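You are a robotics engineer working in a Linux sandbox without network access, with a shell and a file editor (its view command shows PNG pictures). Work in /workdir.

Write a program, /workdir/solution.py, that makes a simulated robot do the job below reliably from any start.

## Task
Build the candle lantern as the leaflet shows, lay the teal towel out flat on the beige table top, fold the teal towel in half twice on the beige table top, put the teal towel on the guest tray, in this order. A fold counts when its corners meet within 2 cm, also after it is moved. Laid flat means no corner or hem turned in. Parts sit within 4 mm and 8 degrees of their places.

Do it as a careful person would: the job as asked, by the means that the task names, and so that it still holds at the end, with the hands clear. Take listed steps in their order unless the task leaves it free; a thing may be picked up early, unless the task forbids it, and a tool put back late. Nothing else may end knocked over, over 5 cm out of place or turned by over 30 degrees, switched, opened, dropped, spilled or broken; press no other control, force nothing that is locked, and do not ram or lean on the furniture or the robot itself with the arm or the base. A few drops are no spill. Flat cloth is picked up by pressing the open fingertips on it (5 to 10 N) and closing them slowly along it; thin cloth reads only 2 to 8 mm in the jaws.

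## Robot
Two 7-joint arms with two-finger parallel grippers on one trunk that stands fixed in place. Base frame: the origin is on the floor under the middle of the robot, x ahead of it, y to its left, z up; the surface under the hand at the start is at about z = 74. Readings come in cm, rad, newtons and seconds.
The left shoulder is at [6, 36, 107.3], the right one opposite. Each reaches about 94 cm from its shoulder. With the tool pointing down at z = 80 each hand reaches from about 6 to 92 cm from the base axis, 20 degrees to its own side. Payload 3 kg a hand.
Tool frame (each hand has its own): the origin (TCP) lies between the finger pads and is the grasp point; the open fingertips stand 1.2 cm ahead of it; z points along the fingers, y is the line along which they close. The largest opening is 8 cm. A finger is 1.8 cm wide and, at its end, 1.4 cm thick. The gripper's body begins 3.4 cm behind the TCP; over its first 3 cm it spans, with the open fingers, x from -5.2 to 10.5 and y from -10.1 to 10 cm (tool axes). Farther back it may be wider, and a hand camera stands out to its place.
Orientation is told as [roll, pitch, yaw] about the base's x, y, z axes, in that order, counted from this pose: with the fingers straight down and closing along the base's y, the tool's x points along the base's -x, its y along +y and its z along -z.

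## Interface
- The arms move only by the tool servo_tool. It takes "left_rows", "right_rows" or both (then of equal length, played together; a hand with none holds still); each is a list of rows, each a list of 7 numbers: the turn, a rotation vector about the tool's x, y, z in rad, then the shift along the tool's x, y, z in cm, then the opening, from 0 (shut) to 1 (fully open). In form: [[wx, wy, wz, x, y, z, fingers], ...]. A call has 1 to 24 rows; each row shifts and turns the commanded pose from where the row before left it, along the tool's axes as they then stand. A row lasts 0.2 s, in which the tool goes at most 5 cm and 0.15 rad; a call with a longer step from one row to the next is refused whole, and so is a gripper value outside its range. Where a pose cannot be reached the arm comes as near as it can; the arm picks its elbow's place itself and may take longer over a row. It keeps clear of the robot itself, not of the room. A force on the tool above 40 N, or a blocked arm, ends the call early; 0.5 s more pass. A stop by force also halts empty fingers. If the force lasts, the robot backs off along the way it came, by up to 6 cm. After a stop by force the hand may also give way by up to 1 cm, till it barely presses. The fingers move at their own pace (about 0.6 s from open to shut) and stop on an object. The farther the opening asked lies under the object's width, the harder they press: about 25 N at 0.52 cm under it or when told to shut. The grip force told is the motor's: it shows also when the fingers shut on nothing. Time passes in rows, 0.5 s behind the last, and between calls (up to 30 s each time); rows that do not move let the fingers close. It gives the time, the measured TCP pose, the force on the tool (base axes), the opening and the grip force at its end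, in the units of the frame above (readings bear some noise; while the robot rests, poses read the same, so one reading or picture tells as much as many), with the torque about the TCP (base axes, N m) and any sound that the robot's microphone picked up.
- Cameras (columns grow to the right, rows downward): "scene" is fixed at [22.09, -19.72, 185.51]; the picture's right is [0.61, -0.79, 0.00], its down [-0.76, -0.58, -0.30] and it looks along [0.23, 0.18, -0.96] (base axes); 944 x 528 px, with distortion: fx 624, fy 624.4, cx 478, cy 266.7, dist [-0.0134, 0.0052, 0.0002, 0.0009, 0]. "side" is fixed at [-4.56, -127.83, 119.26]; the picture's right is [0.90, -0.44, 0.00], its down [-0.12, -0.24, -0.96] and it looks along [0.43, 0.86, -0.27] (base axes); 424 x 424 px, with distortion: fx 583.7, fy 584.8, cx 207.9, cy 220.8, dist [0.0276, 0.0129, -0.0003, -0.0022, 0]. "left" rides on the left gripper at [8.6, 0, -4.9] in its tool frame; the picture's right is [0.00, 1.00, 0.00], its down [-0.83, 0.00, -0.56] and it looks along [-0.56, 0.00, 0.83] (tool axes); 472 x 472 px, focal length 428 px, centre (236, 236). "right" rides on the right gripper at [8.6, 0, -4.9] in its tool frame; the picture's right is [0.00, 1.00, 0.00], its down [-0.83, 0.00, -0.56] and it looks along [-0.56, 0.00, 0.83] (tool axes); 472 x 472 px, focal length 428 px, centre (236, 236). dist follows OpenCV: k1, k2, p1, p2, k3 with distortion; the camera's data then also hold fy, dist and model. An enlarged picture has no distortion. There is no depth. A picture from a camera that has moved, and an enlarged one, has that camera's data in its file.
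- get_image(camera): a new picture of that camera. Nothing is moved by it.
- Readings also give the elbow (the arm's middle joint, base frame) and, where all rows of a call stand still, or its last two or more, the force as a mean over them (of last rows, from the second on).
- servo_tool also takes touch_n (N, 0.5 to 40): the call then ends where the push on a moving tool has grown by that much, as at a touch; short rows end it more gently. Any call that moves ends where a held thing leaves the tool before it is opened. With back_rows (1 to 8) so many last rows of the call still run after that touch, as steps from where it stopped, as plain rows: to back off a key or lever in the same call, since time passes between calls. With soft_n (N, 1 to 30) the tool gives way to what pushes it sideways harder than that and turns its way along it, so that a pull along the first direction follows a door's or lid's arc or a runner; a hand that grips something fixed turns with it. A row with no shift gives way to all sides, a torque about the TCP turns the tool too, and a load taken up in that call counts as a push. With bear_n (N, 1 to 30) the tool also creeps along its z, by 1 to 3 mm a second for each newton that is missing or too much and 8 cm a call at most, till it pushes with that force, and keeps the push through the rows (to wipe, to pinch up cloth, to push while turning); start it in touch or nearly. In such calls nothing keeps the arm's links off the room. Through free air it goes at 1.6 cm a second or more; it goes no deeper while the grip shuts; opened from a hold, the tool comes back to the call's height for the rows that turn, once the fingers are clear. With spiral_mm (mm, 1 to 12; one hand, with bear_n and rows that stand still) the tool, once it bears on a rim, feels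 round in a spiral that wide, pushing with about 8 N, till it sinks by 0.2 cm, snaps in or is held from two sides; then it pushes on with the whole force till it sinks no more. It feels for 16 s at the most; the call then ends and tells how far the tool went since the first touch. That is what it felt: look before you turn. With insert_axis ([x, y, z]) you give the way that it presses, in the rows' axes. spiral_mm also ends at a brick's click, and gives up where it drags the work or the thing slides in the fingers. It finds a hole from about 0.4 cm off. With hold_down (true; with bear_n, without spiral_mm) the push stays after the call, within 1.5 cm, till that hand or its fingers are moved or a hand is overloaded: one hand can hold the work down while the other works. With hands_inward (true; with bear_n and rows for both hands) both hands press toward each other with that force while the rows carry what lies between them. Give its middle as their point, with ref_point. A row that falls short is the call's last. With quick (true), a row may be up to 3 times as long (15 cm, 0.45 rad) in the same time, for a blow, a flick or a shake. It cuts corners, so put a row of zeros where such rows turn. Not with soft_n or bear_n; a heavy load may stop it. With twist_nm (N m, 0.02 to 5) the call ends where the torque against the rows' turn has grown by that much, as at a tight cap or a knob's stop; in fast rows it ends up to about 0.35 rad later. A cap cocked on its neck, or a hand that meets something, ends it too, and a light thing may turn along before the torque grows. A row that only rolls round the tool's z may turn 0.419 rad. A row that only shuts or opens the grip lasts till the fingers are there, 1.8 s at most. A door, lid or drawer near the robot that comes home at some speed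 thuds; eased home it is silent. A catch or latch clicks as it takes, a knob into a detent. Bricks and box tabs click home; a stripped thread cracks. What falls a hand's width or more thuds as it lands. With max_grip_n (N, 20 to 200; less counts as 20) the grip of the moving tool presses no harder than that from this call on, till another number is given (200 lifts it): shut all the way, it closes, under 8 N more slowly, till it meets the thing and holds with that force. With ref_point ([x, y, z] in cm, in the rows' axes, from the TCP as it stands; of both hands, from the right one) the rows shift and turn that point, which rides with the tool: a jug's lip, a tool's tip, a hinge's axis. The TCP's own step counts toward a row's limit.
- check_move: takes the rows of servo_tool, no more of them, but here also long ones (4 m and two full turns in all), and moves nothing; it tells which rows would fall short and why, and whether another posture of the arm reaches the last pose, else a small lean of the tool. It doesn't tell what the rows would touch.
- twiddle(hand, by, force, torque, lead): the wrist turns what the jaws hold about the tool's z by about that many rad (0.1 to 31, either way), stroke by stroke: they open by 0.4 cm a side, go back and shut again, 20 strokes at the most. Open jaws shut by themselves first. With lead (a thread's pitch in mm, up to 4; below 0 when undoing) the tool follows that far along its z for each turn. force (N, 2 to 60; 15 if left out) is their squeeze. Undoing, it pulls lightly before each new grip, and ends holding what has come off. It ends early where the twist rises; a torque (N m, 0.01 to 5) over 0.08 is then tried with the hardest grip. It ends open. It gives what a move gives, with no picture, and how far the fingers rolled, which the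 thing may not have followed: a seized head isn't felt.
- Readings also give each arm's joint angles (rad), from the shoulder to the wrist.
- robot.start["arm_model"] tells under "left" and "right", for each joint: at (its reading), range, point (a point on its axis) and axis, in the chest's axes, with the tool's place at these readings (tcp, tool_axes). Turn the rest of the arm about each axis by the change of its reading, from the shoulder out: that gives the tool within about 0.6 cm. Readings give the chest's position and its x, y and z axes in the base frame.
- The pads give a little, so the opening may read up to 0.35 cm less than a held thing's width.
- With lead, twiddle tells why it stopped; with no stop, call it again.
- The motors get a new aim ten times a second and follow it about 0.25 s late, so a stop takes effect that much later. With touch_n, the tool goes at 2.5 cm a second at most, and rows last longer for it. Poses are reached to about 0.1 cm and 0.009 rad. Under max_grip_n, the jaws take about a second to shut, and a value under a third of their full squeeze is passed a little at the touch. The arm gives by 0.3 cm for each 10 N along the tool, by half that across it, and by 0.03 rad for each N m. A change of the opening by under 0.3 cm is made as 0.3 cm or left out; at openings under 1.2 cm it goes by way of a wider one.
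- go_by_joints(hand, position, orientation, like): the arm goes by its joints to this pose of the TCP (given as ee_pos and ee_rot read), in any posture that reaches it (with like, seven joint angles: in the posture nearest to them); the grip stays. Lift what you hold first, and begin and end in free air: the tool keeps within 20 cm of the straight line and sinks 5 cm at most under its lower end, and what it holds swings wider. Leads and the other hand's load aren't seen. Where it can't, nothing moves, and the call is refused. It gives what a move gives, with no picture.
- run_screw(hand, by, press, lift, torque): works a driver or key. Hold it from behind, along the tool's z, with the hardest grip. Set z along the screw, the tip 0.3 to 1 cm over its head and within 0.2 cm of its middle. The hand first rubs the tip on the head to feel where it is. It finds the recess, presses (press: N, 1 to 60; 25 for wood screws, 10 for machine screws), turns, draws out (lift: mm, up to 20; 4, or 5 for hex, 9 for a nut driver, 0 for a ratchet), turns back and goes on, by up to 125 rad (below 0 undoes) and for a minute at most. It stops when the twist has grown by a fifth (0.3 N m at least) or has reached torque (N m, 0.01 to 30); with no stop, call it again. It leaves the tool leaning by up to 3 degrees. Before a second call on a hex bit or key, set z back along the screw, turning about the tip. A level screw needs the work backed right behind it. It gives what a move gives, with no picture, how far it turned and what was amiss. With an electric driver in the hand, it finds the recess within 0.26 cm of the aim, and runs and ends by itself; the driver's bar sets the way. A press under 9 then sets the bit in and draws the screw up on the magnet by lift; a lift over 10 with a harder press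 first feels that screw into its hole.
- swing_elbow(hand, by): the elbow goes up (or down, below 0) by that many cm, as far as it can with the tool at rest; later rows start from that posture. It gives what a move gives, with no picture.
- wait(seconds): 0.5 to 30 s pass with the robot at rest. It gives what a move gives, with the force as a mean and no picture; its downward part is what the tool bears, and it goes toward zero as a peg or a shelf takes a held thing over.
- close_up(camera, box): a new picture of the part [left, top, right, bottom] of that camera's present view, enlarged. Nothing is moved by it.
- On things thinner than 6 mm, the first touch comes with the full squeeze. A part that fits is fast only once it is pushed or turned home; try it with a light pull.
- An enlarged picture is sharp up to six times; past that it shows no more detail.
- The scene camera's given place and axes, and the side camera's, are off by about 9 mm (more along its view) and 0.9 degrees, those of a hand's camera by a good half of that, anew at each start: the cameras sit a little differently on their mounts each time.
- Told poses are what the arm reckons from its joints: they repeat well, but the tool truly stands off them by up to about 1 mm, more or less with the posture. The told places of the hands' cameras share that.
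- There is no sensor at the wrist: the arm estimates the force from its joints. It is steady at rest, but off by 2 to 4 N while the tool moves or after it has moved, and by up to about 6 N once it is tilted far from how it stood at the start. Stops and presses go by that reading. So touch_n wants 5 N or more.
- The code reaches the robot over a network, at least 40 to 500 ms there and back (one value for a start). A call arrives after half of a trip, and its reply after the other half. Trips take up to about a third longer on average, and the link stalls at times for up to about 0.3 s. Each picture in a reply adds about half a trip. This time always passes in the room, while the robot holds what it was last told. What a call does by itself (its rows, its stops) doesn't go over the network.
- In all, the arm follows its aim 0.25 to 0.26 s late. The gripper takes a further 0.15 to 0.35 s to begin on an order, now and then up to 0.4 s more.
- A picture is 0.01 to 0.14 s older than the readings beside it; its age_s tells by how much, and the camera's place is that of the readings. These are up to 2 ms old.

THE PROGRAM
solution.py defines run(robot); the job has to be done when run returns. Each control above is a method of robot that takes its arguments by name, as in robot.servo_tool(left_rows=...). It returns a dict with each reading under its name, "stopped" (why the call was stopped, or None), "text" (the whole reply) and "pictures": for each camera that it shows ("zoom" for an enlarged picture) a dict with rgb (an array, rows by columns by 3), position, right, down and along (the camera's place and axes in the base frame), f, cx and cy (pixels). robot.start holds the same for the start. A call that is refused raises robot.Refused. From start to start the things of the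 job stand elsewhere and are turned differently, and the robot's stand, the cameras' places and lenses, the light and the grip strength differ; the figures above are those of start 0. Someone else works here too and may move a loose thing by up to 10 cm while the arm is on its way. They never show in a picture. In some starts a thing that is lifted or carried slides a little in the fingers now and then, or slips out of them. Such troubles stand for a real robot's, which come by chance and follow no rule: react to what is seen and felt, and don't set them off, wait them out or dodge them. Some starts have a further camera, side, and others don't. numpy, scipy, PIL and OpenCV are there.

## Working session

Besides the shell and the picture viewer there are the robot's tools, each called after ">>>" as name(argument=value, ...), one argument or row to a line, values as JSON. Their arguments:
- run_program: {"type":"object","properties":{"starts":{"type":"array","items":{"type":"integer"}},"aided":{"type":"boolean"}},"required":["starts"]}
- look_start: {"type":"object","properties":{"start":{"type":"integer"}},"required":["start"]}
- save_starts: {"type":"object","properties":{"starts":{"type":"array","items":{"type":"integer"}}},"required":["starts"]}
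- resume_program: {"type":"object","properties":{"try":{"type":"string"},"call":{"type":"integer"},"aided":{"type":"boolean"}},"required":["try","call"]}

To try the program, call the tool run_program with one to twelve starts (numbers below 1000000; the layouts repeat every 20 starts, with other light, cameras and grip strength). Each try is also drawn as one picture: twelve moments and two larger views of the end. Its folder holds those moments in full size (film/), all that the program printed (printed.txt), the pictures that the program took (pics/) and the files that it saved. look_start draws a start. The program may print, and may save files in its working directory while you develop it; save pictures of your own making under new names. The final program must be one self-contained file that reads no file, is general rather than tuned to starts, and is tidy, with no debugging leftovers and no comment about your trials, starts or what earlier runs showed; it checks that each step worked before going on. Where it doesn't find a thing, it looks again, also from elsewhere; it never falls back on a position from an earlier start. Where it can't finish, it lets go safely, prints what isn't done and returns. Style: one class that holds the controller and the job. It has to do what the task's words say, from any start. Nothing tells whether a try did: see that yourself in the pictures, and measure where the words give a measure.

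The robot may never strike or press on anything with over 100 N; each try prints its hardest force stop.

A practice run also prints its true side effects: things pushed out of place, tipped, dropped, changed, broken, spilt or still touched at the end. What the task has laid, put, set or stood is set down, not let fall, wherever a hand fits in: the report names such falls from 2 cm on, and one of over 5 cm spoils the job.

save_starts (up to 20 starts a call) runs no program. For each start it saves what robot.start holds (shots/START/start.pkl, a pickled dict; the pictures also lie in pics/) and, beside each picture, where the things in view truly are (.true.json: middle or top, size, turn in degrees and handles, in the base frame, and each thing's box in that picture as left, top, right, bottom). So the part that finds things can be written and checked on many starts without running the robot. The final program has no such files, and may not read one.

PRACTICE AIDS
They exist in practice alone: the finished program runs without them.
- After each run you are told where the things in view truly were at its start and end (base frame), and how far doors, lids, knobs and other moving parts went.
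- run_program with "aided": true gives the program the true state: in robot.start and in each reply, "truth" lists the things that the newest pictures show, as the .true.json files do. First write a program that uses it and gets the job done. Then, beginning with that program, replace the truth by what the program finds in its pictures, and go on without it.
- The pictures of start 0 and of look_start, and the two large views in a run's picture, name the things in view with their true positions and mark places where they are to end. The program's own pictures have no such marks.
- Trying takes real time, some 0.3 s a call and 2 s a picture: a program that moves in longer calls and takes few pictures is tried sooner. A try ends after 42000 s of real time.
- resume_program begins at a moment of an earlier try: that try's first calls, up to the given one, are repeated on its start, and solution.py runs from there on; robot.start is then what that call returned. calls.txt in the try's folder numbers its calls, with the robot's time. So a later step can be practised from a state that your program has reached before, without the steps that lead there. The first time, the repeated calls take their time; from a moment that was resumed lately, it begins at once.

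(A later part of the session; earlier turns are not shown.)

```bash
cd /workdir; sed -n 660,1000p src/main.py
```

```text
            if not spots:
                break
        if not towel:
            raise RuntimeError("the towel was not found")
        return towel

    def pinch(self, grips, opening=5.0, force=10.0, layers=1, start=6.5):
        """Presses the open fingertips on the cloth and closes them slowly along it; grips maps each
        hand to a spot and its axes. Returns the hands that came up without that many layers."""
        self.move({hand: [(above(xy, start + 3), axes, opening), (above(xy, start),)]
                   for hand, (xy, axes) in grips.items()}, 3)
        resting = np.mean([self.state[hand + "_wrist_force"][2] for hand in grips])
        self.move({hand: [(above(xy, 1.05 + TOWEL.thick * layers ** 0.85),)] for hand, (xy, _) in grips.items()},
                  0.5, touch_n=8)
        openings = [opening] * 3 + list(np.arange(opening - 0.36, 0.65 + 0.55 * layers, -0.36)) + [0]
        while self.fingers(grips, openings, bear_n=force + float(np.clip(resting - 0.5, -1.5, 2.5))) and len(openings) > 1:
            widest = max(self.gap(hand) for hand in grips)
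            openings = [value for value in openings[1:-1] if value < widest - 0.1] + [0]
        for hand in grips:
            self.opening[hand], self.held[hand] = 0, "towel"
        goals = {hand: [(self.at(hand) + (0, 0, 2.5),)] for hand in grips}
        try:
            self.move(goals, 1.5)
        except RuntimeError:
            self.move(goals, 1.5)
        missed = [hand for hand in grips if self.gap(hand) < {1: 0.15, 2: 0.85, 4: 1.3}[layers]]
        for hand in missed:
            self.held[hand] = None
        return missed

    def release(self, hands, opening=4.0, pull=vec(0, 0)):
        self.play({hand: [(self.at(hand) + (*(pull * share), 0), self.pose[hand][1], opening * share)
                          for share in (1 / 3, 2 / 3, 1, 1)] for hand in hands})
        for hand in hands:
            self.held[hand] = None
        self.rise(hands, 8)

    def check_hold(self, hands):
        if any(self.gap(hand) < 0.1 for hand in hands):
            raise RuntimeError("the towel slipped out of the fingers")

    def tip_grip(self, hand, tip, closing, inset=3.2, turn=0.0):
        """Where and how to pinch a tip, the fingers closing about along the given direction."""
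        xy = tip.point + inset * tip.inward
        yaws = {}
        for flip, (skew, cost) in itertools.product((-1, 1), ((0, 0), (-0.4, 1), (0.4, 1), (-0.8, 2), (0.8, 2), (1.57, 3))):
            yaw = wrap(heading(closing) + flip * math.pi / 2 + skew)
            yaws[yaw] = cost + 0.5 * abs(wrap(yaw + turn + 0.3)) + 3 * max(0, abs(wrap(yaw + turn)) - 1.9)
        stance = self.stance(hand, above(xy, 1.6), yaws)
        stance.xy = xy
        return stance

    def take_tip(self, hand, tip):
        """Pinches a tip of the towel after a closer look; returns the way the cloth ran from it."""
        for attempt in range(4):
            grip = self.tip_grip(hand, tip, tip.inward)
            self.travel({hand: (above(tip.point + 2 * tip.inward, 16), grip.axes, OPEN)})
            towel = self.find_towel(self.look(hand))
            tips = [seen for seen in (towel.tips if towel else []) if np.linalg.norm(seen.point - tip.point) < 4 + attempt]
            if not tips:
                break
            tip = min(tips, key=lambda seen: np.linalg.norm(seen.point - tip.point) + seen.angle / 30)
            grip = self.tip_grip(hand, tip, across(tip.inward) if attempt % 2 else tip.inward, 3.2 + 0.6 * attempt)
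            if not self.pinch({hand: (grip.xy, grip.axes)}, 6.0 if attempt else 5.0):
                return wrap(heading(tip.inward) - grip.yaw)
        raise RuntimeError("a tip of the towel could not be pinched")

    def stretch(self, span, yaws):
        """Lifts the towel with both hands and draws it taut; returns how far apart the hands are."""
        bench = self.bench
        self.move({hand: [(above(self.at(hand), max(12, self.at(hand)[2] - TABLE)),),
                          (above((bench.near + 22, bench.middle + SIDE[hand] * span / 2), 34), attitude(yaws[hand]))]
                   for hand in HANDS})
        for _ in range(3):
            self.check_hold(HANDS)
            self.move({hand: [(above((bench.near + 22, bench.middle + SIDE[hand] * 27), 34),)] for hand in HANDS},
                      0.5, touch_n=5)
            span = self.at("left")[1] - self.at("right")[1]
            if span > 53 or self.state["right_wrist_force"][1] - self.state["left_wrist_force"][1] > 4:
                break
        self.check_hold(HANDS)
        return span

    def drape(self, ends, way, length, run, low):
        """Lays hanging cloth of that length down while drawing it along a way; ends maps each hand to the
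        spot and axes where it stops. The hem meets the table in motion, so that it trails out."""
        self.move({hand: [(above(self.at(hand), max(length + 2, self.at(hand)[2] - TABLE)),),
                          (above(xy - way * run, length + 1.2), axes)] for hand, (xy, axes) in ends.items()}, 3)
        self.note(self.robot.wait(seconds=1.5))
        self.check_hold(ends)
        curve = [(run - 3, length + 0.3), (run - 11, length - 2.5), (min(0.45 * length, 0.4 * run), 0.6 * length),
                 (3, low + 2.2), (0, low)]
        self.move({hand: [(above(xy - way * back, height),) for back, height in curve]
                   for hand, (xy, _) in ends.items()}, 4.8)

    def spread(self, span, yaws):
        """Lays the towel, held taut in both hands, out on the bench from the far side to the near."""
        bench, ends = self.bench, {}
        for hand in HANDS:
            xy = vec(bench.near + 2.5, bench.middle + SIDE[hand] * (span - 1.2) / 2)
            ends[hand] = xy, self.stance(hand, above(xy, 2.4), {yaws[hand]: 0}).axes
        self.drape(ends, vec(-1, 0), 26.5, min(33, bench.far - bench.near - 3), 2.4)
        self.release(HANDS)

    def spread_by_diagonal(self, towel):
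        """Hangs the towel by a tip and takes the tip that hangs lowest, till both are opposite corners."""
        bench = self.bench
        x, y = max(bench.near + 16, 46), bench.middle

        def hand_for(tip):
            return "left" if tip.point[1] > y + 4 else "right"

        if not towel.tips:
            raise RuntimeError("the towel shows no tip to take")
        tip = min(towel.tips, key=lambda tip: tip.angle / 25 + self.tip_grip(hand_for(tip), tip, tip.inward).cost)
        hand = hand_for(tip)
        self.park(OTHER[hand])
        runs = {hand: self.take_tip(hand, tip)}
        self.rise([hand], 6)
        for _ in range(4):
            free, side = OTHER[hand], SIDE[hand]
            paths = {hand: [(above((x, y - side * 8), 58), attitude(0, -0.9))]}
            if self.held[free]:
                paths[free] = [(above((x, y - side * 22), 22), attitude())]
                self.move(paths)
                self.move({free: [(self.at(free) + (0, -side * 3, 2), None, 5.0)]})
                self.held[free] = None
                self.park(free)
            else:
                self.move(paths)
                self.note(self.robot.wait(seconds=0.5))
            self.move({hand: [(above((x, y + side * 6), 40), attitude(0, -0.6)), (above((x, y + side * 27), 22), attitude())],
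                       free: [(), self.viewpoint(above((x, y - side * 6), 0), 40, 0.3)]})
            self.check_hold([hand])
            tail = self.find_towel(self.look(free))
            if not tail or not tail.tips:
                raise RuntimeError("the towel's hanging end was not found")
            runs[free] = self.take_tip(free, min(tail.tips, key=lambda tip: side * tip.point[1]))
            yaws = {key: float(np.clip(wrap(-SIDE[key] * math.pi / 2 - runs[key]), -1.5, 1.5)) for key in HANDS}
            span = self.stretch(np.linalg.norm(self.at("left") - self.at("right")), yaws)
            if span > 45:
                break
            hand = free
        self.spread(span, yaws)

    def long_edge(self, towel):
        """The two tips that most look like the ends of a long edge, with a grip for each; or None."""
        choices = []
        for left, right in itertools.permutations([tip for tip in towel.tips if tip.angle < 135], 2):
            edge = left.point - right.point
            misfit = np.linalg.norm(edge) - TOWEL.length
            if edge[1] > 25 and -5 < misfit < 2.5:
                turn = math.pi / 2 - heading(edge)
                tips = {"left": left, "right": right}
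                grips = {hand: self.tip_grip(hand, tips[hand], across(edge), turn=turn) for hand in HANDS}
                cost = abs(misfit) + sum(abs(tips[hand].angle - 108) / 10 + grips[hand].cost / 2 for hand in HANDS)
                choices.append(Record(cost=cost + 0.02 * (left.point[0] + right.point[0]), tips=tips, grips=grips, turn=turn))
        return min(choices, key=lambda choice: choice.cost, default=None)

    def spread_by_edge(self, edge):
        grips = {hand: (grip.xy, grip.axes) for hand, grip in edge.grips.items()}
        self.travel({hand: (above(xy, 20), axes, 5.0) for hand, (xy, axes) in grips.items()})
        missed = HANDS
        for extra in (0, 0.9, 1.8):
            missed = self.pinch({hand: (grips[hand][0] + extra * edge.tips[hand].inward, grips[hand][1])
                                 for hand in missed}, 5.0 + extra / 2, start=4.5)
            if not missed:
                break
        else:
            raise RuntimeError("a corner of the towel could not be pinched")
        yaws = {hand: wrap(grip.yaw + edge.turn) for hand, grip in edge.grips.items()}
        self.spread(self.stretch(min(np.linalg.norm(self.at("left") - self.at("right")), 38), yaws), yaws)

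    def lies_flat(self, towel):
        """Whether the outline is that of the whole towel, with four square corners, all on the table."""
        box = towel.box
        corners = [box.middle + a * box.length / 2 * box.axis + b * box.width / 2 * across(box.axis)
                   for a in (-1, 1) for b in (-1, 1)]
        square = all(any(tip.angle < 124 and np.linalg.norm(tip.point - corner) < 2.2 for tip in towel.tips)
                     for corner in corners)
        return (square and towel.area > 0.965 * TOWEL.length * TOWEL.width and abs(box.axis[1]) > 0.85
                and towel.points[:, 0].min() > self.near - 0.3)

    def flatten(self):
        """Spreads the towel till it lies flat; returns its outline."""
        edge_tries = 0
        for _ in range(10):
            towel = self.look_at_towel()
            if self.lies_flat(towel):
                return towel
            try:
                edge = self.long_edge(towel) if edge_tries < 3 else None
                edge_tries = edge_tries + 1 if edge else 0
                if edge:
                    self.spread_by_edge(edge)
                else:
                    self.spread_by_diagonal(towel)
            except RuntimeError as trouble:
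                print(f"Setback: {trouble}")
                self.let_go()
        raise RuntimeError("the towel could not be laid flat")

    @staticmethod
    def midline(towel, axis, along):
        """The point half way across the towel, so far along an axis from its middle."""
        lengthwise, crosswise = ((towel.points - towel.box.middle) @ np.c_[axis, across(axis)]).T
        return towel.box.middle + along * axis + crosswise[np.abs(lengthwise - along) < 2].mean() * across(axis)

    @staticmethod
    def leftward(towel):
        """The axis of the towel's rectangle that points most to the left."""
        axis = max((towel.box.axis, across(towel.box.axis)), key=lambda axis: abs(axis[1]))
        return axis * np.sign(axis[1])

    def check_fold(self, towel, length, width):
        if not (-3 < towel.box.length - length < 2.2 and -2 < towel.box.width - width < 2.0
                and towel.area > 0.88 * towel.box.length * towel.box.width):
            raise RuntimeError(f"the folded towel measures {towel.box.length:.1f} by {towel.box.width:.1f} cm")

    def first_fold(self, towel):
        """Lifts the towel by its short midline, so that it hangs double, and lays it down to the right."""
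        outward, grips, ends = -across(self.leftward(towel)), {}, {}
        x, reach = min(max(self.near + 16.5, 45), self.bench.far - 16), TOWEL.width / 2 - 3.2
        lean = max((0.1, 0.2, 0.3), key=lambda pitch: pitch - self.strain("left", above((x + reach + 2, -4), 3), attitude(0, pitch)))
        for hand, pitch in (("left", lean), ("right", lean - 0.35)):
            xy = self.midline(towel, outward, SIDE[hand] * reach) + TUNE.shift1 * across(outward)
            grips[hand] = xy, attitude(heading(outward), pitch)
            ends[hand] = vec(x + SIDE[hand] * reach, -4), attitude(0, pitch)
        self.travel({hand: (above(xy, 18) + (0, 6 * SIDE[hand], 0), axes, TUNE.gap1) for hand, (xy, axes) in grips.items()})
        if self.pinch(grips, TUNE.gap1, start=3.2):
            raise RuntimeError("the towel's midline could not be pinched")
        self.drape(ends, vec(0, -1), 22.2, 26, 3.0)
        self.release(HANDS)
        half = self.look_at_towel(vec(x, 6), 50)
        self.check_fold(half, TOWEL.width, TOWEL.length / 2)
        return half

    def second_fold(self, half):
        """Lifts the folded towel by its midline and lays it down with the new fold toward the robot."""
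        axis, grips, ends = self.leftward(half), {}, {}
        nose, y = max(self.near + 8, 37), 4
        for hand in HANDS:
            along = SIDE[hand] * (half.box.width / 2 - 3.6)
            lean = attitude(-SIDE[hand] * math.pi / 2, TUNE.lean2)
            grips[hand] = (self.midline(half, axis, along) - TUNE.shift2 * across(axis) - 1.5 * lean[:2, 2],
                           attitude(heading(axis) - math.pi / 2 - SIDE[hand] * math.pi / 2, TUNE.lean2))
            ends[hand] = vec(nose, y + along) - 1.5 * lean[:2, 2], lean
        self.travel({hand: (above(xy, 18), axes, TUNE.gap2) for hand, (xy, axes) in grips.items()})
        if self.pinch(grips, TUNE.gap2, TUNE.force2, layers=2, start=3.8):
            raise RuntimeError("the pinch did not take both layers")
        self.drape(ends, vec(-1, 0), 14.8, min(23.6, self.bench.far - 2 - nose), TUNE.end2)
        self.release(HANDS, 5.0)
        packet = self.look_at_towel(vec(nose + 7, y), 42)
        self.check_fold(packet, TOWEL.length / 2, TOWEL.width / 2)
        return packet

    def put_on_tray(self, packet):
        """Lifts the folded towel near its fold and lays it into the tray's bay, away from the lantern."""
        axis = self.leftward(packet)
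        xy = self.midline(packet, axis, 7 - packet.box.length / 2)
        axes = attitude(heading(axis) - math.pi / 2)
        self.travel({"right": (above(xy, 16), axes, 7.4)})
        if self.pinch({"right": (xy, axes)}, 7.4, 11.0, layers=4, start=5.5):
            raise RuntimeError("the pinch did not take all four layers")
        bay = self.tray.middle + TRAY.bay * self.tray.axis

        def over_bay(along, height):
            return above(bay + along * self.tray.axis, height)

        self.move({"right": [(above(xy + 2 * axis, 9),), (above(xy + 5 * axis, 19),),
                             (over_bay(2, 20) + (0, 12, 0), attitude(heading(self.tray.axis) - math.pi / 2)),
                             (over_bay(4, 19.5),), (over_bay(7, 18.2),)]}, 2.5)
        self.note(self.robot.wait(seconds=1.5))
        self.check_hold(["right"])
        self.move({"right": [(over_bay(*point),) for point in ((5.5, 17.4), (0.5, 14.7), (-3.8, 7.5), (-5.2, 5.2))]}, 3)
        self.move({"right": [(over_bay(-5.2, 3.4),)]}, 0.5, touch_n=7)
        self.fingers(["right"], [0, 0, *np.linspace(2.4, OPEN, 10), OPEN], bear_n=7)
        self.held["right"] = None
        self.rise(["right"], 8, 2)
        packet = self.look_at_towel(bay, 42)
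        self.check_fold(packet, TOWEL.length / 2, TOWEL.width / 2)
        extent = np.abs((packet.points - bay) @ np.c_[self.tray.axis, across(self.tray.axis)]).max(0)
        if np.any(extent > np.array(TRAY.bay_size) / 2 + 1):
            raise RuntimeError("the towel does not lie within the tray")

    def serve_towel(self):
        for _ in range(4):
            towel = self.flatten()
            try:
                self.put_on_tray(self.second_fold(self.first_fold(towel)))
                return
            except RuntimeError as trouble:
                print(f"Setback: {trouble}")
                self.let_go()
        raise RuntimeError("the towel could not be folded and laid on the tray")

    # ------------------------------------------------------------------ the job

    def let_go(self):
        """Sets down whatever the hands still hold and lifts them clear."""
        for hand in HANDS:
            if self.gap(hand) < 0.1:
                self.held[hand] = None
            if self.held[hand] in PARTS:
                self.set_down(hand, self.free_spot([hand]), math.asin(self.pose[hand][1][2, 0]))
        holding = [hand for hand in HANDS if self.held[hand]]
        if holding:
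            bench = self.bench
            spots = {hand: (bench.near + 10, bench.middle + SIDE[hand] * 14) for hand in holding}
            self.travel({hand: (above(xy, 20), attitude()) for hand, xy in spots.items()})
            self.move({hand: [(above(xy, 4),)] for hand, xy in spots.items()}, 0.5, touch_n=8)
            self.release(holding)
        for hand in HANDS:
            if self.at(hand)[2] < TABLE + 16:
                if 0.1 < self.gap(hand) < OPEN - 0.5:
                    self.fingers([hand], [min(OPEN, self.gap(hand) + 3)])
                self.rise([hand], 10)

    def run(self):
        steps = [("the lantern", self.build_lantern), ("the towel", self.serve_towel)]
        while steps:
            try:
                steps[0][1]()
                steps.pop(0)
            except (RuntimeError, self.robot.Refused) as trouble:
                print(f"Not done: {' and '.join(name for name, _ in steps)} ({trouble}).")
                self.let_go()
                return
        self.park("right")
        print("Done: the lantern is built and the folded towel lies on the tray.")


def run(robot):
    Job(robot).run()
```

```bash
cd /workdir; cat dev/spy.py; echo -----; cat dev/x6.py; echo -----; cat dev/x12.py; echo ----; cat tools/go.sh tools/build.sh; echo; cat tools/pk.py
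```

```text
# ---------------- development logging ----------------
import sys as _sys, pickle as _pickle, traceback as _tb, time as _time
_CAP=620
def _f(x,n=2):
    if isinstance(x,(float,np.floating)): return f'{x:.{n}f}'
    if isinstance(x,np.ndarray): return '['+' '.join(_f(float(v),n) for v in x.ravel())+']' if x.size<=8 else '#'
    if isinstance(x,Record):
        if hasattr(x,'picture'): return f'v{x.n}'
        if hasattr(x,'area'): return f'towel(area {x.area:.0f} {x.box.length:.1f}x{x.box.width:.1f} at {_f(x.box.middle,1)} ax {_f(x.box.axis)} {"" if x.whole else "CUT "}tips '+' '.join(f'{_f(t.point,0)}{t.angle:.0f}' for t in x.tips[:7])+')'
        return '('+' '.join(f'{k}={_f(v,n)}' for k,v in vars(x).items() if k not in('axes','grips'))+')'
    if isinstance(x,dict): return '{'+' '.join(f'{str(k)[:3]}:{_f(v,n)}' for k,v in x.items())+'}'
    if isinstance(x,(list,tuple)): return '('+' '.join(_f(v,n) for v in x[:8])+')'
    return str(x)
class _Spy:
    def __init__(s,r):
        s.r=r; s.start=r.start; s.Refused=r.Refused; s.truth={}; s.n=0; s.calls=0; s.take(r.start); s.stack=[]; s.job=None
    def take(s,x):
        for t in x.get('truth') or []: s.truth[t['name']+('_top' if 'top' in t else '')]=t
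    def __getattr__(s,name):
        def call(**k):
            if s.job.state['t']>_CAP: raise TimeoutError('cap')
            s.calls+=1; x=getattr(s.r,name)(**k); s.take(x)
            if name=='get_image':
                s.n+=1; p=dict(x['pictures'][k['camera']]); tag=s.stack[-2] if len(s.stack)>1 else 'x'
                _pickle.dump((p,x.get('truth'),{**{a:b for a,b in s.job.state.items() if a not in('pictures','truth','arm_model')},'hand':k['camera'],'mount':dict(s.job.mount),'wood':dict(s.job.wood)}),open(f'p{s.n:03d}_{tag}_{k["camera"][0]}.pkl','wb'))
            elif x.get('stopped') and 'as was asked' not in x['stopped']: print(f'   !! #{s.calls} {x["stopped"][:110]}')
            return x
        return call
def _tw(spy):
    t=spy.truth.get('teal towel',{}); K=np.array(t.get('own_corners') or [])
    if not len(K): return ''
    return ' '.join(_f(k-[0,0,74],1) for k in K)+f" open {t.get('lies_open')}"
def _wrap(name,truth=None,pose=False):
    fn=getattr(Job,name)
    def w(self,*a,**k):
        spy=self.robot; spy.stack.append(name); out='?'
        try:
            r=fn(self,*a,**k); out=_f(r); 
            if name=='look': r.n=spy.n
            return r
        except RuntimeError as e: out='RAISED '+str(e)[:60]; raise
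        finally:
            spy.stack.pop()
            if name!='look':
                st=self.state; ex=truth(self,spy,*a) if truth else ''
                if pose: ex+=' | '+' '.join(f"{h[0].upper()}{_f(np.array(st[h+'_ee_pos']),1)} g{st[h+'_finger_gap']} f{_f(np.array(st[h+'_wrist_force']),0)}" for h in HANDS if self.at(h)[2]<110 or self.held[h])
                print(f"{st['t']:.0f}s #{spy.calls} {' '*len(spy.stack)}{name} {' '.join(_f(x,1) for x in a if isinstance(x,(str,float)) or hasattr(x,'picture'))} -> {out} {ex}",flush=True)
    setattr(Job,name,w)
_N={'cup':'brass candle cup','candle':'votive candle','chimney':'amber glass chimney'}
def _tp(spy,n):
    t=spy.truth.get(_N.get(n,n)); return f"T{t['centre']} tilt {t.get('tilt')} yaw {t.get('yaw')}" if t else ''
_fl=Job.look
def _look(self,hand):
    spy=self.robot; spy.stack.append('look'); v=_fl(self,hand); spy.stack.pop(); v.n=spy.n; return v
Job.look=_look
_wrap('find_tray',lambda j,s:_f(j.tray)+_tp(s,'guest tray'))
_wrap('find_edges',lambda j,s,v:f"near {j.near:.1f} wall {j.wall:.1f} T{s.truth.get('beige table top_top',{}).get('top')}")
_wrap('find_leaflet',lambda j,s,v:_f(j.leaflet)+_tp(s,'leaflet'))
_wrap('find_parts',lambda j,s,n,v:' '.join(_tp(s,k).split(' tilt')[0] for k in n))
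_wrap('calibrate',lambda j,s,h,*a:_f(j.mount[h],3))
_wrap('fit_ring'); _wrap('foot_offset'); _wrap('sight_ring'); _wrap('search'); _wrap('free_spot'); _wrap('part_views'); _wrap('survey')
_wrap('pick',lambda j,s,h,n:_tp(s,n),True); _wrap('set_down',None,True); _wrap('insert',lambda j,s,n,b:_tp(s,n)+_tp(s,'guest tray'),True)
_wrap('look_at_towel',lambda j,s,*a:f'v{s.n} T '+_tw(s)); _wrap('pinch',lambda j,s,*a:_tw(s),True); _wrap('take_tip'); _wrap('stretch',None,True); _wrap('drape',lambda j,s,*a:_tw(s),True)
for _n in('long_edge','lies_flat','spread_by_diagonal','spread_by_edge','first_fold','second_fold','put_on_tray','let_go','seated'): _wrap(_n)
_fg=Job.fingers
def _fingers(self,hands,op,**o):
    p=self.at('right').copy(); r=_fg(self,hands,op,**o)
    if 'spiral_mm' in o: print('   SPIRAL from',_f(p),'by',_f(self.at('right')-p))
    return r
Job.fingers=_fingers
_mv=Job.move
def _move(self,paths,*a,**o):
    r=_mv(self,paths,*a,**o)
    for h,p in paths.items():
        g=[w[0] for w in p if len(w) and w[0] is not None]
        if g and 'touch_n' not in o and np.linalg.norm(g[-1]-self.at(h))>1: print('   SHORT',h,self.robot.stack[-1:],_f(g[-1],1),_f(self.at(h),1),self.state[h+'_joint angles'])
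    if self.state['left_elbow'][1]>(self.wall or 60)-9: print('   ELBOW',self.state['left_elbow'])
    return r
Job.move=_move
_LAY={61.33:0,64.05:1,62.8:2,56.39:3,51.23:4,55.45:5,56.58:6,61.77:7,47.97:8,50.57:9,60.44:10,56.5:11,63.5:12,52.71:13,64.25:14,55.01:15,53.52:16,52.31:17,56.28:18,60.8:19}
def _layout(j): return _LAY.get(j.robot.start['left_ee_pos'][0],-1)
def _job(j): j.run()
def run(robot):
    out=_sys.stdout; _sys.stdout=open('log.txt','w'); spy=_Spy(robot); j=spy.job=Job(spy); t0=_time.time()
    try: _job(j)
    except Exception: _tb.print_exc(file=_sys.stdout)
    print('END',j.state['t'],'real',int(_time.time()-t0)); _sys.stdout.close(); _sys.stdout=out
-----
import os
def _K(j): return np.array(j.robot.truth.get('teal towel',{}).get('own_corners',np.zeros((4,3))))-[0,0,74]
def _T(j,tag):
    K=_K(j); D=max(np.linalg.norm((a-b)[:2]) for a in K for b in K)
    print(f"  {tag} t{j.state['t']:.0f}",' '.join(_f(k,1) for k in K),f'spread {D:.1f}','g',j.gap('left'),j.gap('right'),j.state['left_finger_force'],j.state['right_finger_force'])
def _setup(j):
    j.tray=Record(middle=vec(60.4,-48.5),axis=vec(1,0)); j.pocket=vec(73.9,-48.5,75.55); j.leaflet=Record(foot=vec(80,-14),back=vec(1,0)); j.near,j.wall=38.4,51
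    j.wood={'right':vec(.1755,-.3257,5.237)} if 0 else {}
    Job.check_fold=lambda *a:None
    ft=Job.find_towel; off=vec(-.25,-.55)
    def shifted(s,v,h=0.4):
        t=ft(s,v,h)
        if t: t.points=t.points+off; t.box.middle=t.box.middle+off
        return t
    Job.find_towel=shifted
def _variant(n):
    for k in range(n):
        try: os.mkdir(f'/tmp/var_{_STAMP}_{k}'); return k
        except OSError: pass
    return os.urandom(1)[0]%n
def _pinch(j,grips,opening,force,layers,start,final=0):
    j.move({h:[(above(xy,start+3),ax,opening),(above(xy,start),)] for h,(xy,ax) in grips.items()},3)
    rest=np.mean([j.state[h+'_wrist_force'][2] for h in grips])
    j.move({h:[(above(xy,1.05+TOWEL.thick*layers**.85),)] for h,(xy,_) in grips.items()},0.5,touch_n=8)
    op=[opening]*3+list(np.arange(opening-.36,max(final+.2,.65+.55*layers),-.36))+[final]*(3 if final else 1)
    while j.fingers(grips,op,bear_n=force+float(np.clip(rest-.5,-1.5,2.5))) and len(op)>1:
        w=max(j.gap(h) for h in grips); op=[v for v in op[1:-1] if v<w-.1]+[final]
    for h in grips: j.opening[h],j.held[h]=final,'towel'
    _T(j,'closed'); g={h:[(j.at(h)+(0,0,2.5),)] for h in grips}
    try: j.move(g,1.5)
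    except RuntimeError: j.move(g,1.5)
def _tilt(ax,way,a): return Rotation.from_rotvec(a*vec(*across(way),0)).as_matrix()@ax
def _fold2(j,half,V):
    axis,grips,ends=j.leftward(half),{},{}; nose,y=44,4; way=vec(-1,0)
    for h,along in(('left',half.box.width/2-V.a),('right',V.b-half.box.width/2)):
        lean=attitude(-SIDE[h]*math.pi/2,-.15)
        grips[h]=(j.midline(half,axis,along)-V.shift*across(axis)-1.2*lean[:2,2],attitude(heading(axis)-math.pi/2-SIDE[h]*math.pi/2,-.15))
        ends[h]=vec(nose,y+along)-1.2*lean[:2,2],_tilt(lean,way,V.roll)
    print(_f(V),_f(grips['left'][0]),_f(grips['right'][0]))
    j.travel({h:(above(xy,18),ax,V.gap) for h,(xy,ax) in grips.items()})
    _pinch(j,grips,V.gap,V.force,2,3.8,V.final)
    j.move({h:[(above(j.at(h),17),),(above(xy-way*26,16.5),)] for h,(xy,ax) in ends.items()},3); j.note(j.robot.wait(seconds=1)); _T(j,'hang')
    j.move({h:[(above(xy-way*28,15.5),ax)] for h,(xy,ax) in ends.items()},3); j.note(j.robot.wait(seconds=.5)); _T(j,'rolled')
    j.move({h:[(above(xy-way*b,z),) for b,z in((24,14.5),(8,9),(2.5,5.5),(0,V.end))] for h,(xy,_) in ends.items()},4.8); _T(j,'laid')
    j.release(HANDS,5.0); _T(j,'released')
    return j.look_at_towel(vec(nose+7,y),42)
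def _rehang(j,p,V,tray):
    axis=j.leftward(p); xy=j.midline(p,axis,V.c-p.box.length/2); ax=attitude(heading(axis)-math.pi/2)
    j.travel({'right':(above(xy,16),ax,7.4)}); _pinch(j,{'right':(xy,ax)},7.4,11,4,5.5)
    if tray: way=-j.tray.axis; mid=j.tray.middle+TRAY.bay*j.tray.axis
    else: way=vec(0,-1); mid=vec(52,2)
    H=24.2-V.c+.6*tray; ax=attitude(heading(-way)-math.pi/2); at=lambda a,h:above(mid-a*way,h); e=V.c-12.2
    j.move({'right':[(above(xy+2*axis,9),),(above(xy+5*axis,H+1.5),),(at(2,H+2.5)+(0,12*tray,0),ax),(at(4,H+2),),(at(7,H+.8),)]},2.5)
    j.note(j.robot.wait(seconds=1.5)); _T(j,'hang')
    j.move({'right':[(at(*q),) for q in((5.5,H),(0.5,H-2.7),(e+1.4,7.5),(e,5.2))]},3); _T(j,'low')
    j.move({'right':[(at(e,2.8+.6*tray),)]},0.5,touch_n=7)
    j.fingers(['right'],[0,0,*np.linspace(2.4,OPEN,10),OPEN],bear_n=7); j.held['right']=None
    j.rise(['right'],8,2); _T(j,'placed')
    return j.look_at_towel(mid,42)
def _job(j):
    _setup(j); half=j.find_towel(j.look('right')); k=_variant(2); print('variant',k,os.getcwd())
    V=Record(a=3.0,b=3.6,shift=0.0,roll=0.5,gap=7.0,force=10,final=1.6,end=4.0,c=5.0)
    p=_fold2(j,half,V); _rehang(j,p,V,0)
-----
def _snap(j,tag,cam='right'):
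    j.robot.stack+= [tag,'s']; j.robot.get_image(camera=cam); del j.robot.stack[-2:]
def _edge(j,grips,out,g,drop,layers,force):
    """grips: hand -> (spot of the inner fingertip, axes)"""
    def pose(h,g,z):
        xy,ax=grips[h]; ax=_tilt(ax,out,min(.25,drop/g)); y=ax[:,1]*np.sign(ax[:2,1]@out)
        return above(xy,z)+y*g/2-1.2*ax[:,2],ax,g
    j.travel({h:pose(h,g,13) for h in grips}); j.move({h:[pose(h,g,1.6+.6*layers)] for h in grips},3)
    rest=np.mean([j.state[h+'_wrist_force'][2] for h in grips])
    j.move({h:[pose(h,g,.35*layers-.3)] for h in grips},.5,touch_n=8); z={h:j.at(h)[2]-pose(h,g,0)[0][2] for h in grips}; print('   inner tip z',_f(z))
    gs=[g]*2+list(np.arange(g-.36,.65+.45*layers,-.36))
    r=j.play({h:[pose(h,v,z[h]) for v in gs]+[(*pose(h,gs[-1]-.4,z[h])[:2],0)]*3 for h in grips},bear_n=force+float(np.clip(rest-.5,-1.5,2.5)))
    if r: j.fingers(grips,[0])
    for h in grips: j.held[h]='towel'
    _T(j,'closed'); print('   TCP',[_f(j.at(h),1) for h in grips])
def _low(j,half,V):
    grips,hem={},{}; axis=j.leftward(half); out=-across(axis); A,O=((half.points-half.box.middle)@np.c_[axis,out]).T
    for h,along in(('left',half.box.width/2-V.a),('right',V.b-half.box.width/2)):
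        ax=attitude(heading(axis)-math.pi/2-SIDE[h]*math.pi/2,-.25); base=half.box.middle+along*axis
        o=O[np.abs(A-along)<1]; lo,hi=np.percentile(o,[1,99]); print(h,'edges',_f(base+lo*out),_f(base+hi*out))
        grips[h]=(base+(hi-V.m2)*out,ax); hem[h]=base+lo*out-1.2*ax[:2,2]
    _edge(j,grips,out,V.m2+.8,.6,2,V.force)
    P=lambda pts:{h:[(above(hem[h]+s*out,z),_tilt(grips[h][1],-out,r)) for s,z,r in pts] for h in HANDS}
    for h in HANDS: hem[h]=hem[h]+V.off*out
    j.move(P(V.lift),3); j.note(j.robot.wait(seconds=1.5)); _T(j,'hang'); print('   TCP',_f(j.at('left'),1),j.state['left_joint angles'],j.state['right_joint angles'])
    if min(j.gap(h) for h in HANDS)<.62: raise RuntimeError('one layer')
    j.move(P(V.lay),4.8); _T(j,'laid'); print('   TCP',_f(j.at('left'),1),'hem want',_f(hem['left']))
    K=_K(j); d=K[2][0]-hem['left'][0] if K[2][2]>-1 else 0
    for h in HANDS: hem[h]=hem[h]+d*out
    j.move(P(V.down),2.5); _T(j,'low'); print('   TCP',_f(j.at('left'),1)); _snap(j,'low','left')
    g0=1.2; j.play({h:[(j.at(h)+(*(out*(g-g0)/2),0),j.pose[h][1],g) for g in np.linspace(1.6,V.wide,7)] for h in HANDS}); _T(j,'open'); _snap(j,'open','left')
    for h in HANDS: j.held[h]=None
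    j.move({h:[(j.at(h)+(*(-s*out),z),) for s,z in((3,.5),(6,3),(6,10))] for h in HANDS},2); _T(j,'gone')
    return j.look_at_towel((hem['left']+hem['right'])/2+8*out,42)
def _spine(j,p,V,tray):
    axis=j.leftward(p); out=-across(axis); A,O=((p.points-p.box.middle)@np.c_[axis,out]).T
    o=np.percentile(O[A<-6],99)-V.k; end=np.percentile(A[np.abs(O-o)<1.5],.5)
    inner=p.box.middle+o*out+(end+V.m)*axis; flat=attitude(heading(axis)-math.pi/2); print('   inner',_f(inner))
    _edge(j,{'right':(inner,flat)},-axis,V.m+.8,1.2,4,V.kforce); _snap(j,'closed'); xy=j.at('right')[:2]
    if tray: way=-j.tray.axis; mid=j.tray.middle+TRAY.bay*j.tray.axis
    else: way=vec(0,-1); mid=vec(52,2)
    H=V.H+.6*tray; ax=attitude(heading(-way)-math.pi/2); at=lambda a,h:above(mid-a*way,h); e=V.m-1-11.5
    j.move({'right':[(above(xy,6),),(above(xy+3*axis,10),flat),(above(xy+8*axis,H+1.5),),(at(2,H+2.5)+(0,12*tray,0),ax),(at(7,H+2),),(at(11,H+.8),)]},2.5)
    j.note(j.robot.wait(seconds=1.5)); _T(j,'hang'); _snap(j,'hang')
    j.move({'right':[(at(*q),) for q in((8,H),(1,H-2.7),(e+2.5,9),(e,5.2))]},4); _T(j,'low')
    j.move({'right':[(at(e,2.8+.6*tray),)]},0.5,touch_n=6)
    j.play({'right':[(j.at('right')+(*(way*(g-1.8)/2),0),ax,g) for g in np.linspace(2.2,OPEN,9)]}); j.held['right']=None
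    j.rise(['right'],8,2); _T(j,'placed')
    return j.look_at_towel(mid,42)
def _job(j):
    _setup(j); half=j.find_towel(j.look('right')); _T(j,'half')
    r=.35
    V=Record(a=2.5,b=3.0,m2=4.6,force=10,off=5,lift=[(19.5,4,-.1),(15,9,0),(3,22,.2),(-3,28.5,r),(-6,28,r)],lay=[(-3,27,r),(5,24.2,r),(15,14,r),(21,7,r),(24,4.8,r)],
        down=[(21,7.5,r),(15.5,11.5,r),(9,9.5,r),(4.5,6.2,r),(3.2,4.4,r)],wide=5.5,k=10,m=6.0,kforce=10,H=21)
    _spine(j,_low(j,half,V),V,0)
----
# go.sh "layout stage" files... : mock, then build with a fresh stamp
cd /workdir; M=$1; shift
echo "_STAMP=$(date +%s)" > dev/stamp.py; sh tools/build.sh dev/stamp.py "$@" && python3 tools/mock.py $M; grep -A12 Traceback /tmp/mock/log.txt; tail -2 /tmp/mock/log.txt | cut -c1-160
echo "_STAMP=1$(date +%s)" > dev/stamp.py; sh tools/build.sh dev/stamp.py "$@"
cd /workdir; cat src/main.py dev/spy.py "$@" > solution.py

import sys,pickle,cv2,subprocess,os
os.makedirs('/tmp/pk',exist_ok=True); out=[]
for f in sys.argv[3:]:
    if f.endswith('.pkl'):
        n='/tmp/pk/'+f.split('/')[-2].replace('start','')+'_'+os.path.basename(f)[:-4]+'.png'; cv2.imwrite(n,pickle.load(open(f,'rb'))[0]['rgb'][...,::-1]); out.append(n)
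    else: out.append(f)
subprocess.run(['python','/workdir/tools/mont.py','/workdir/v/a.png',sys.argv[1],sys.argv[2]]+out)
```

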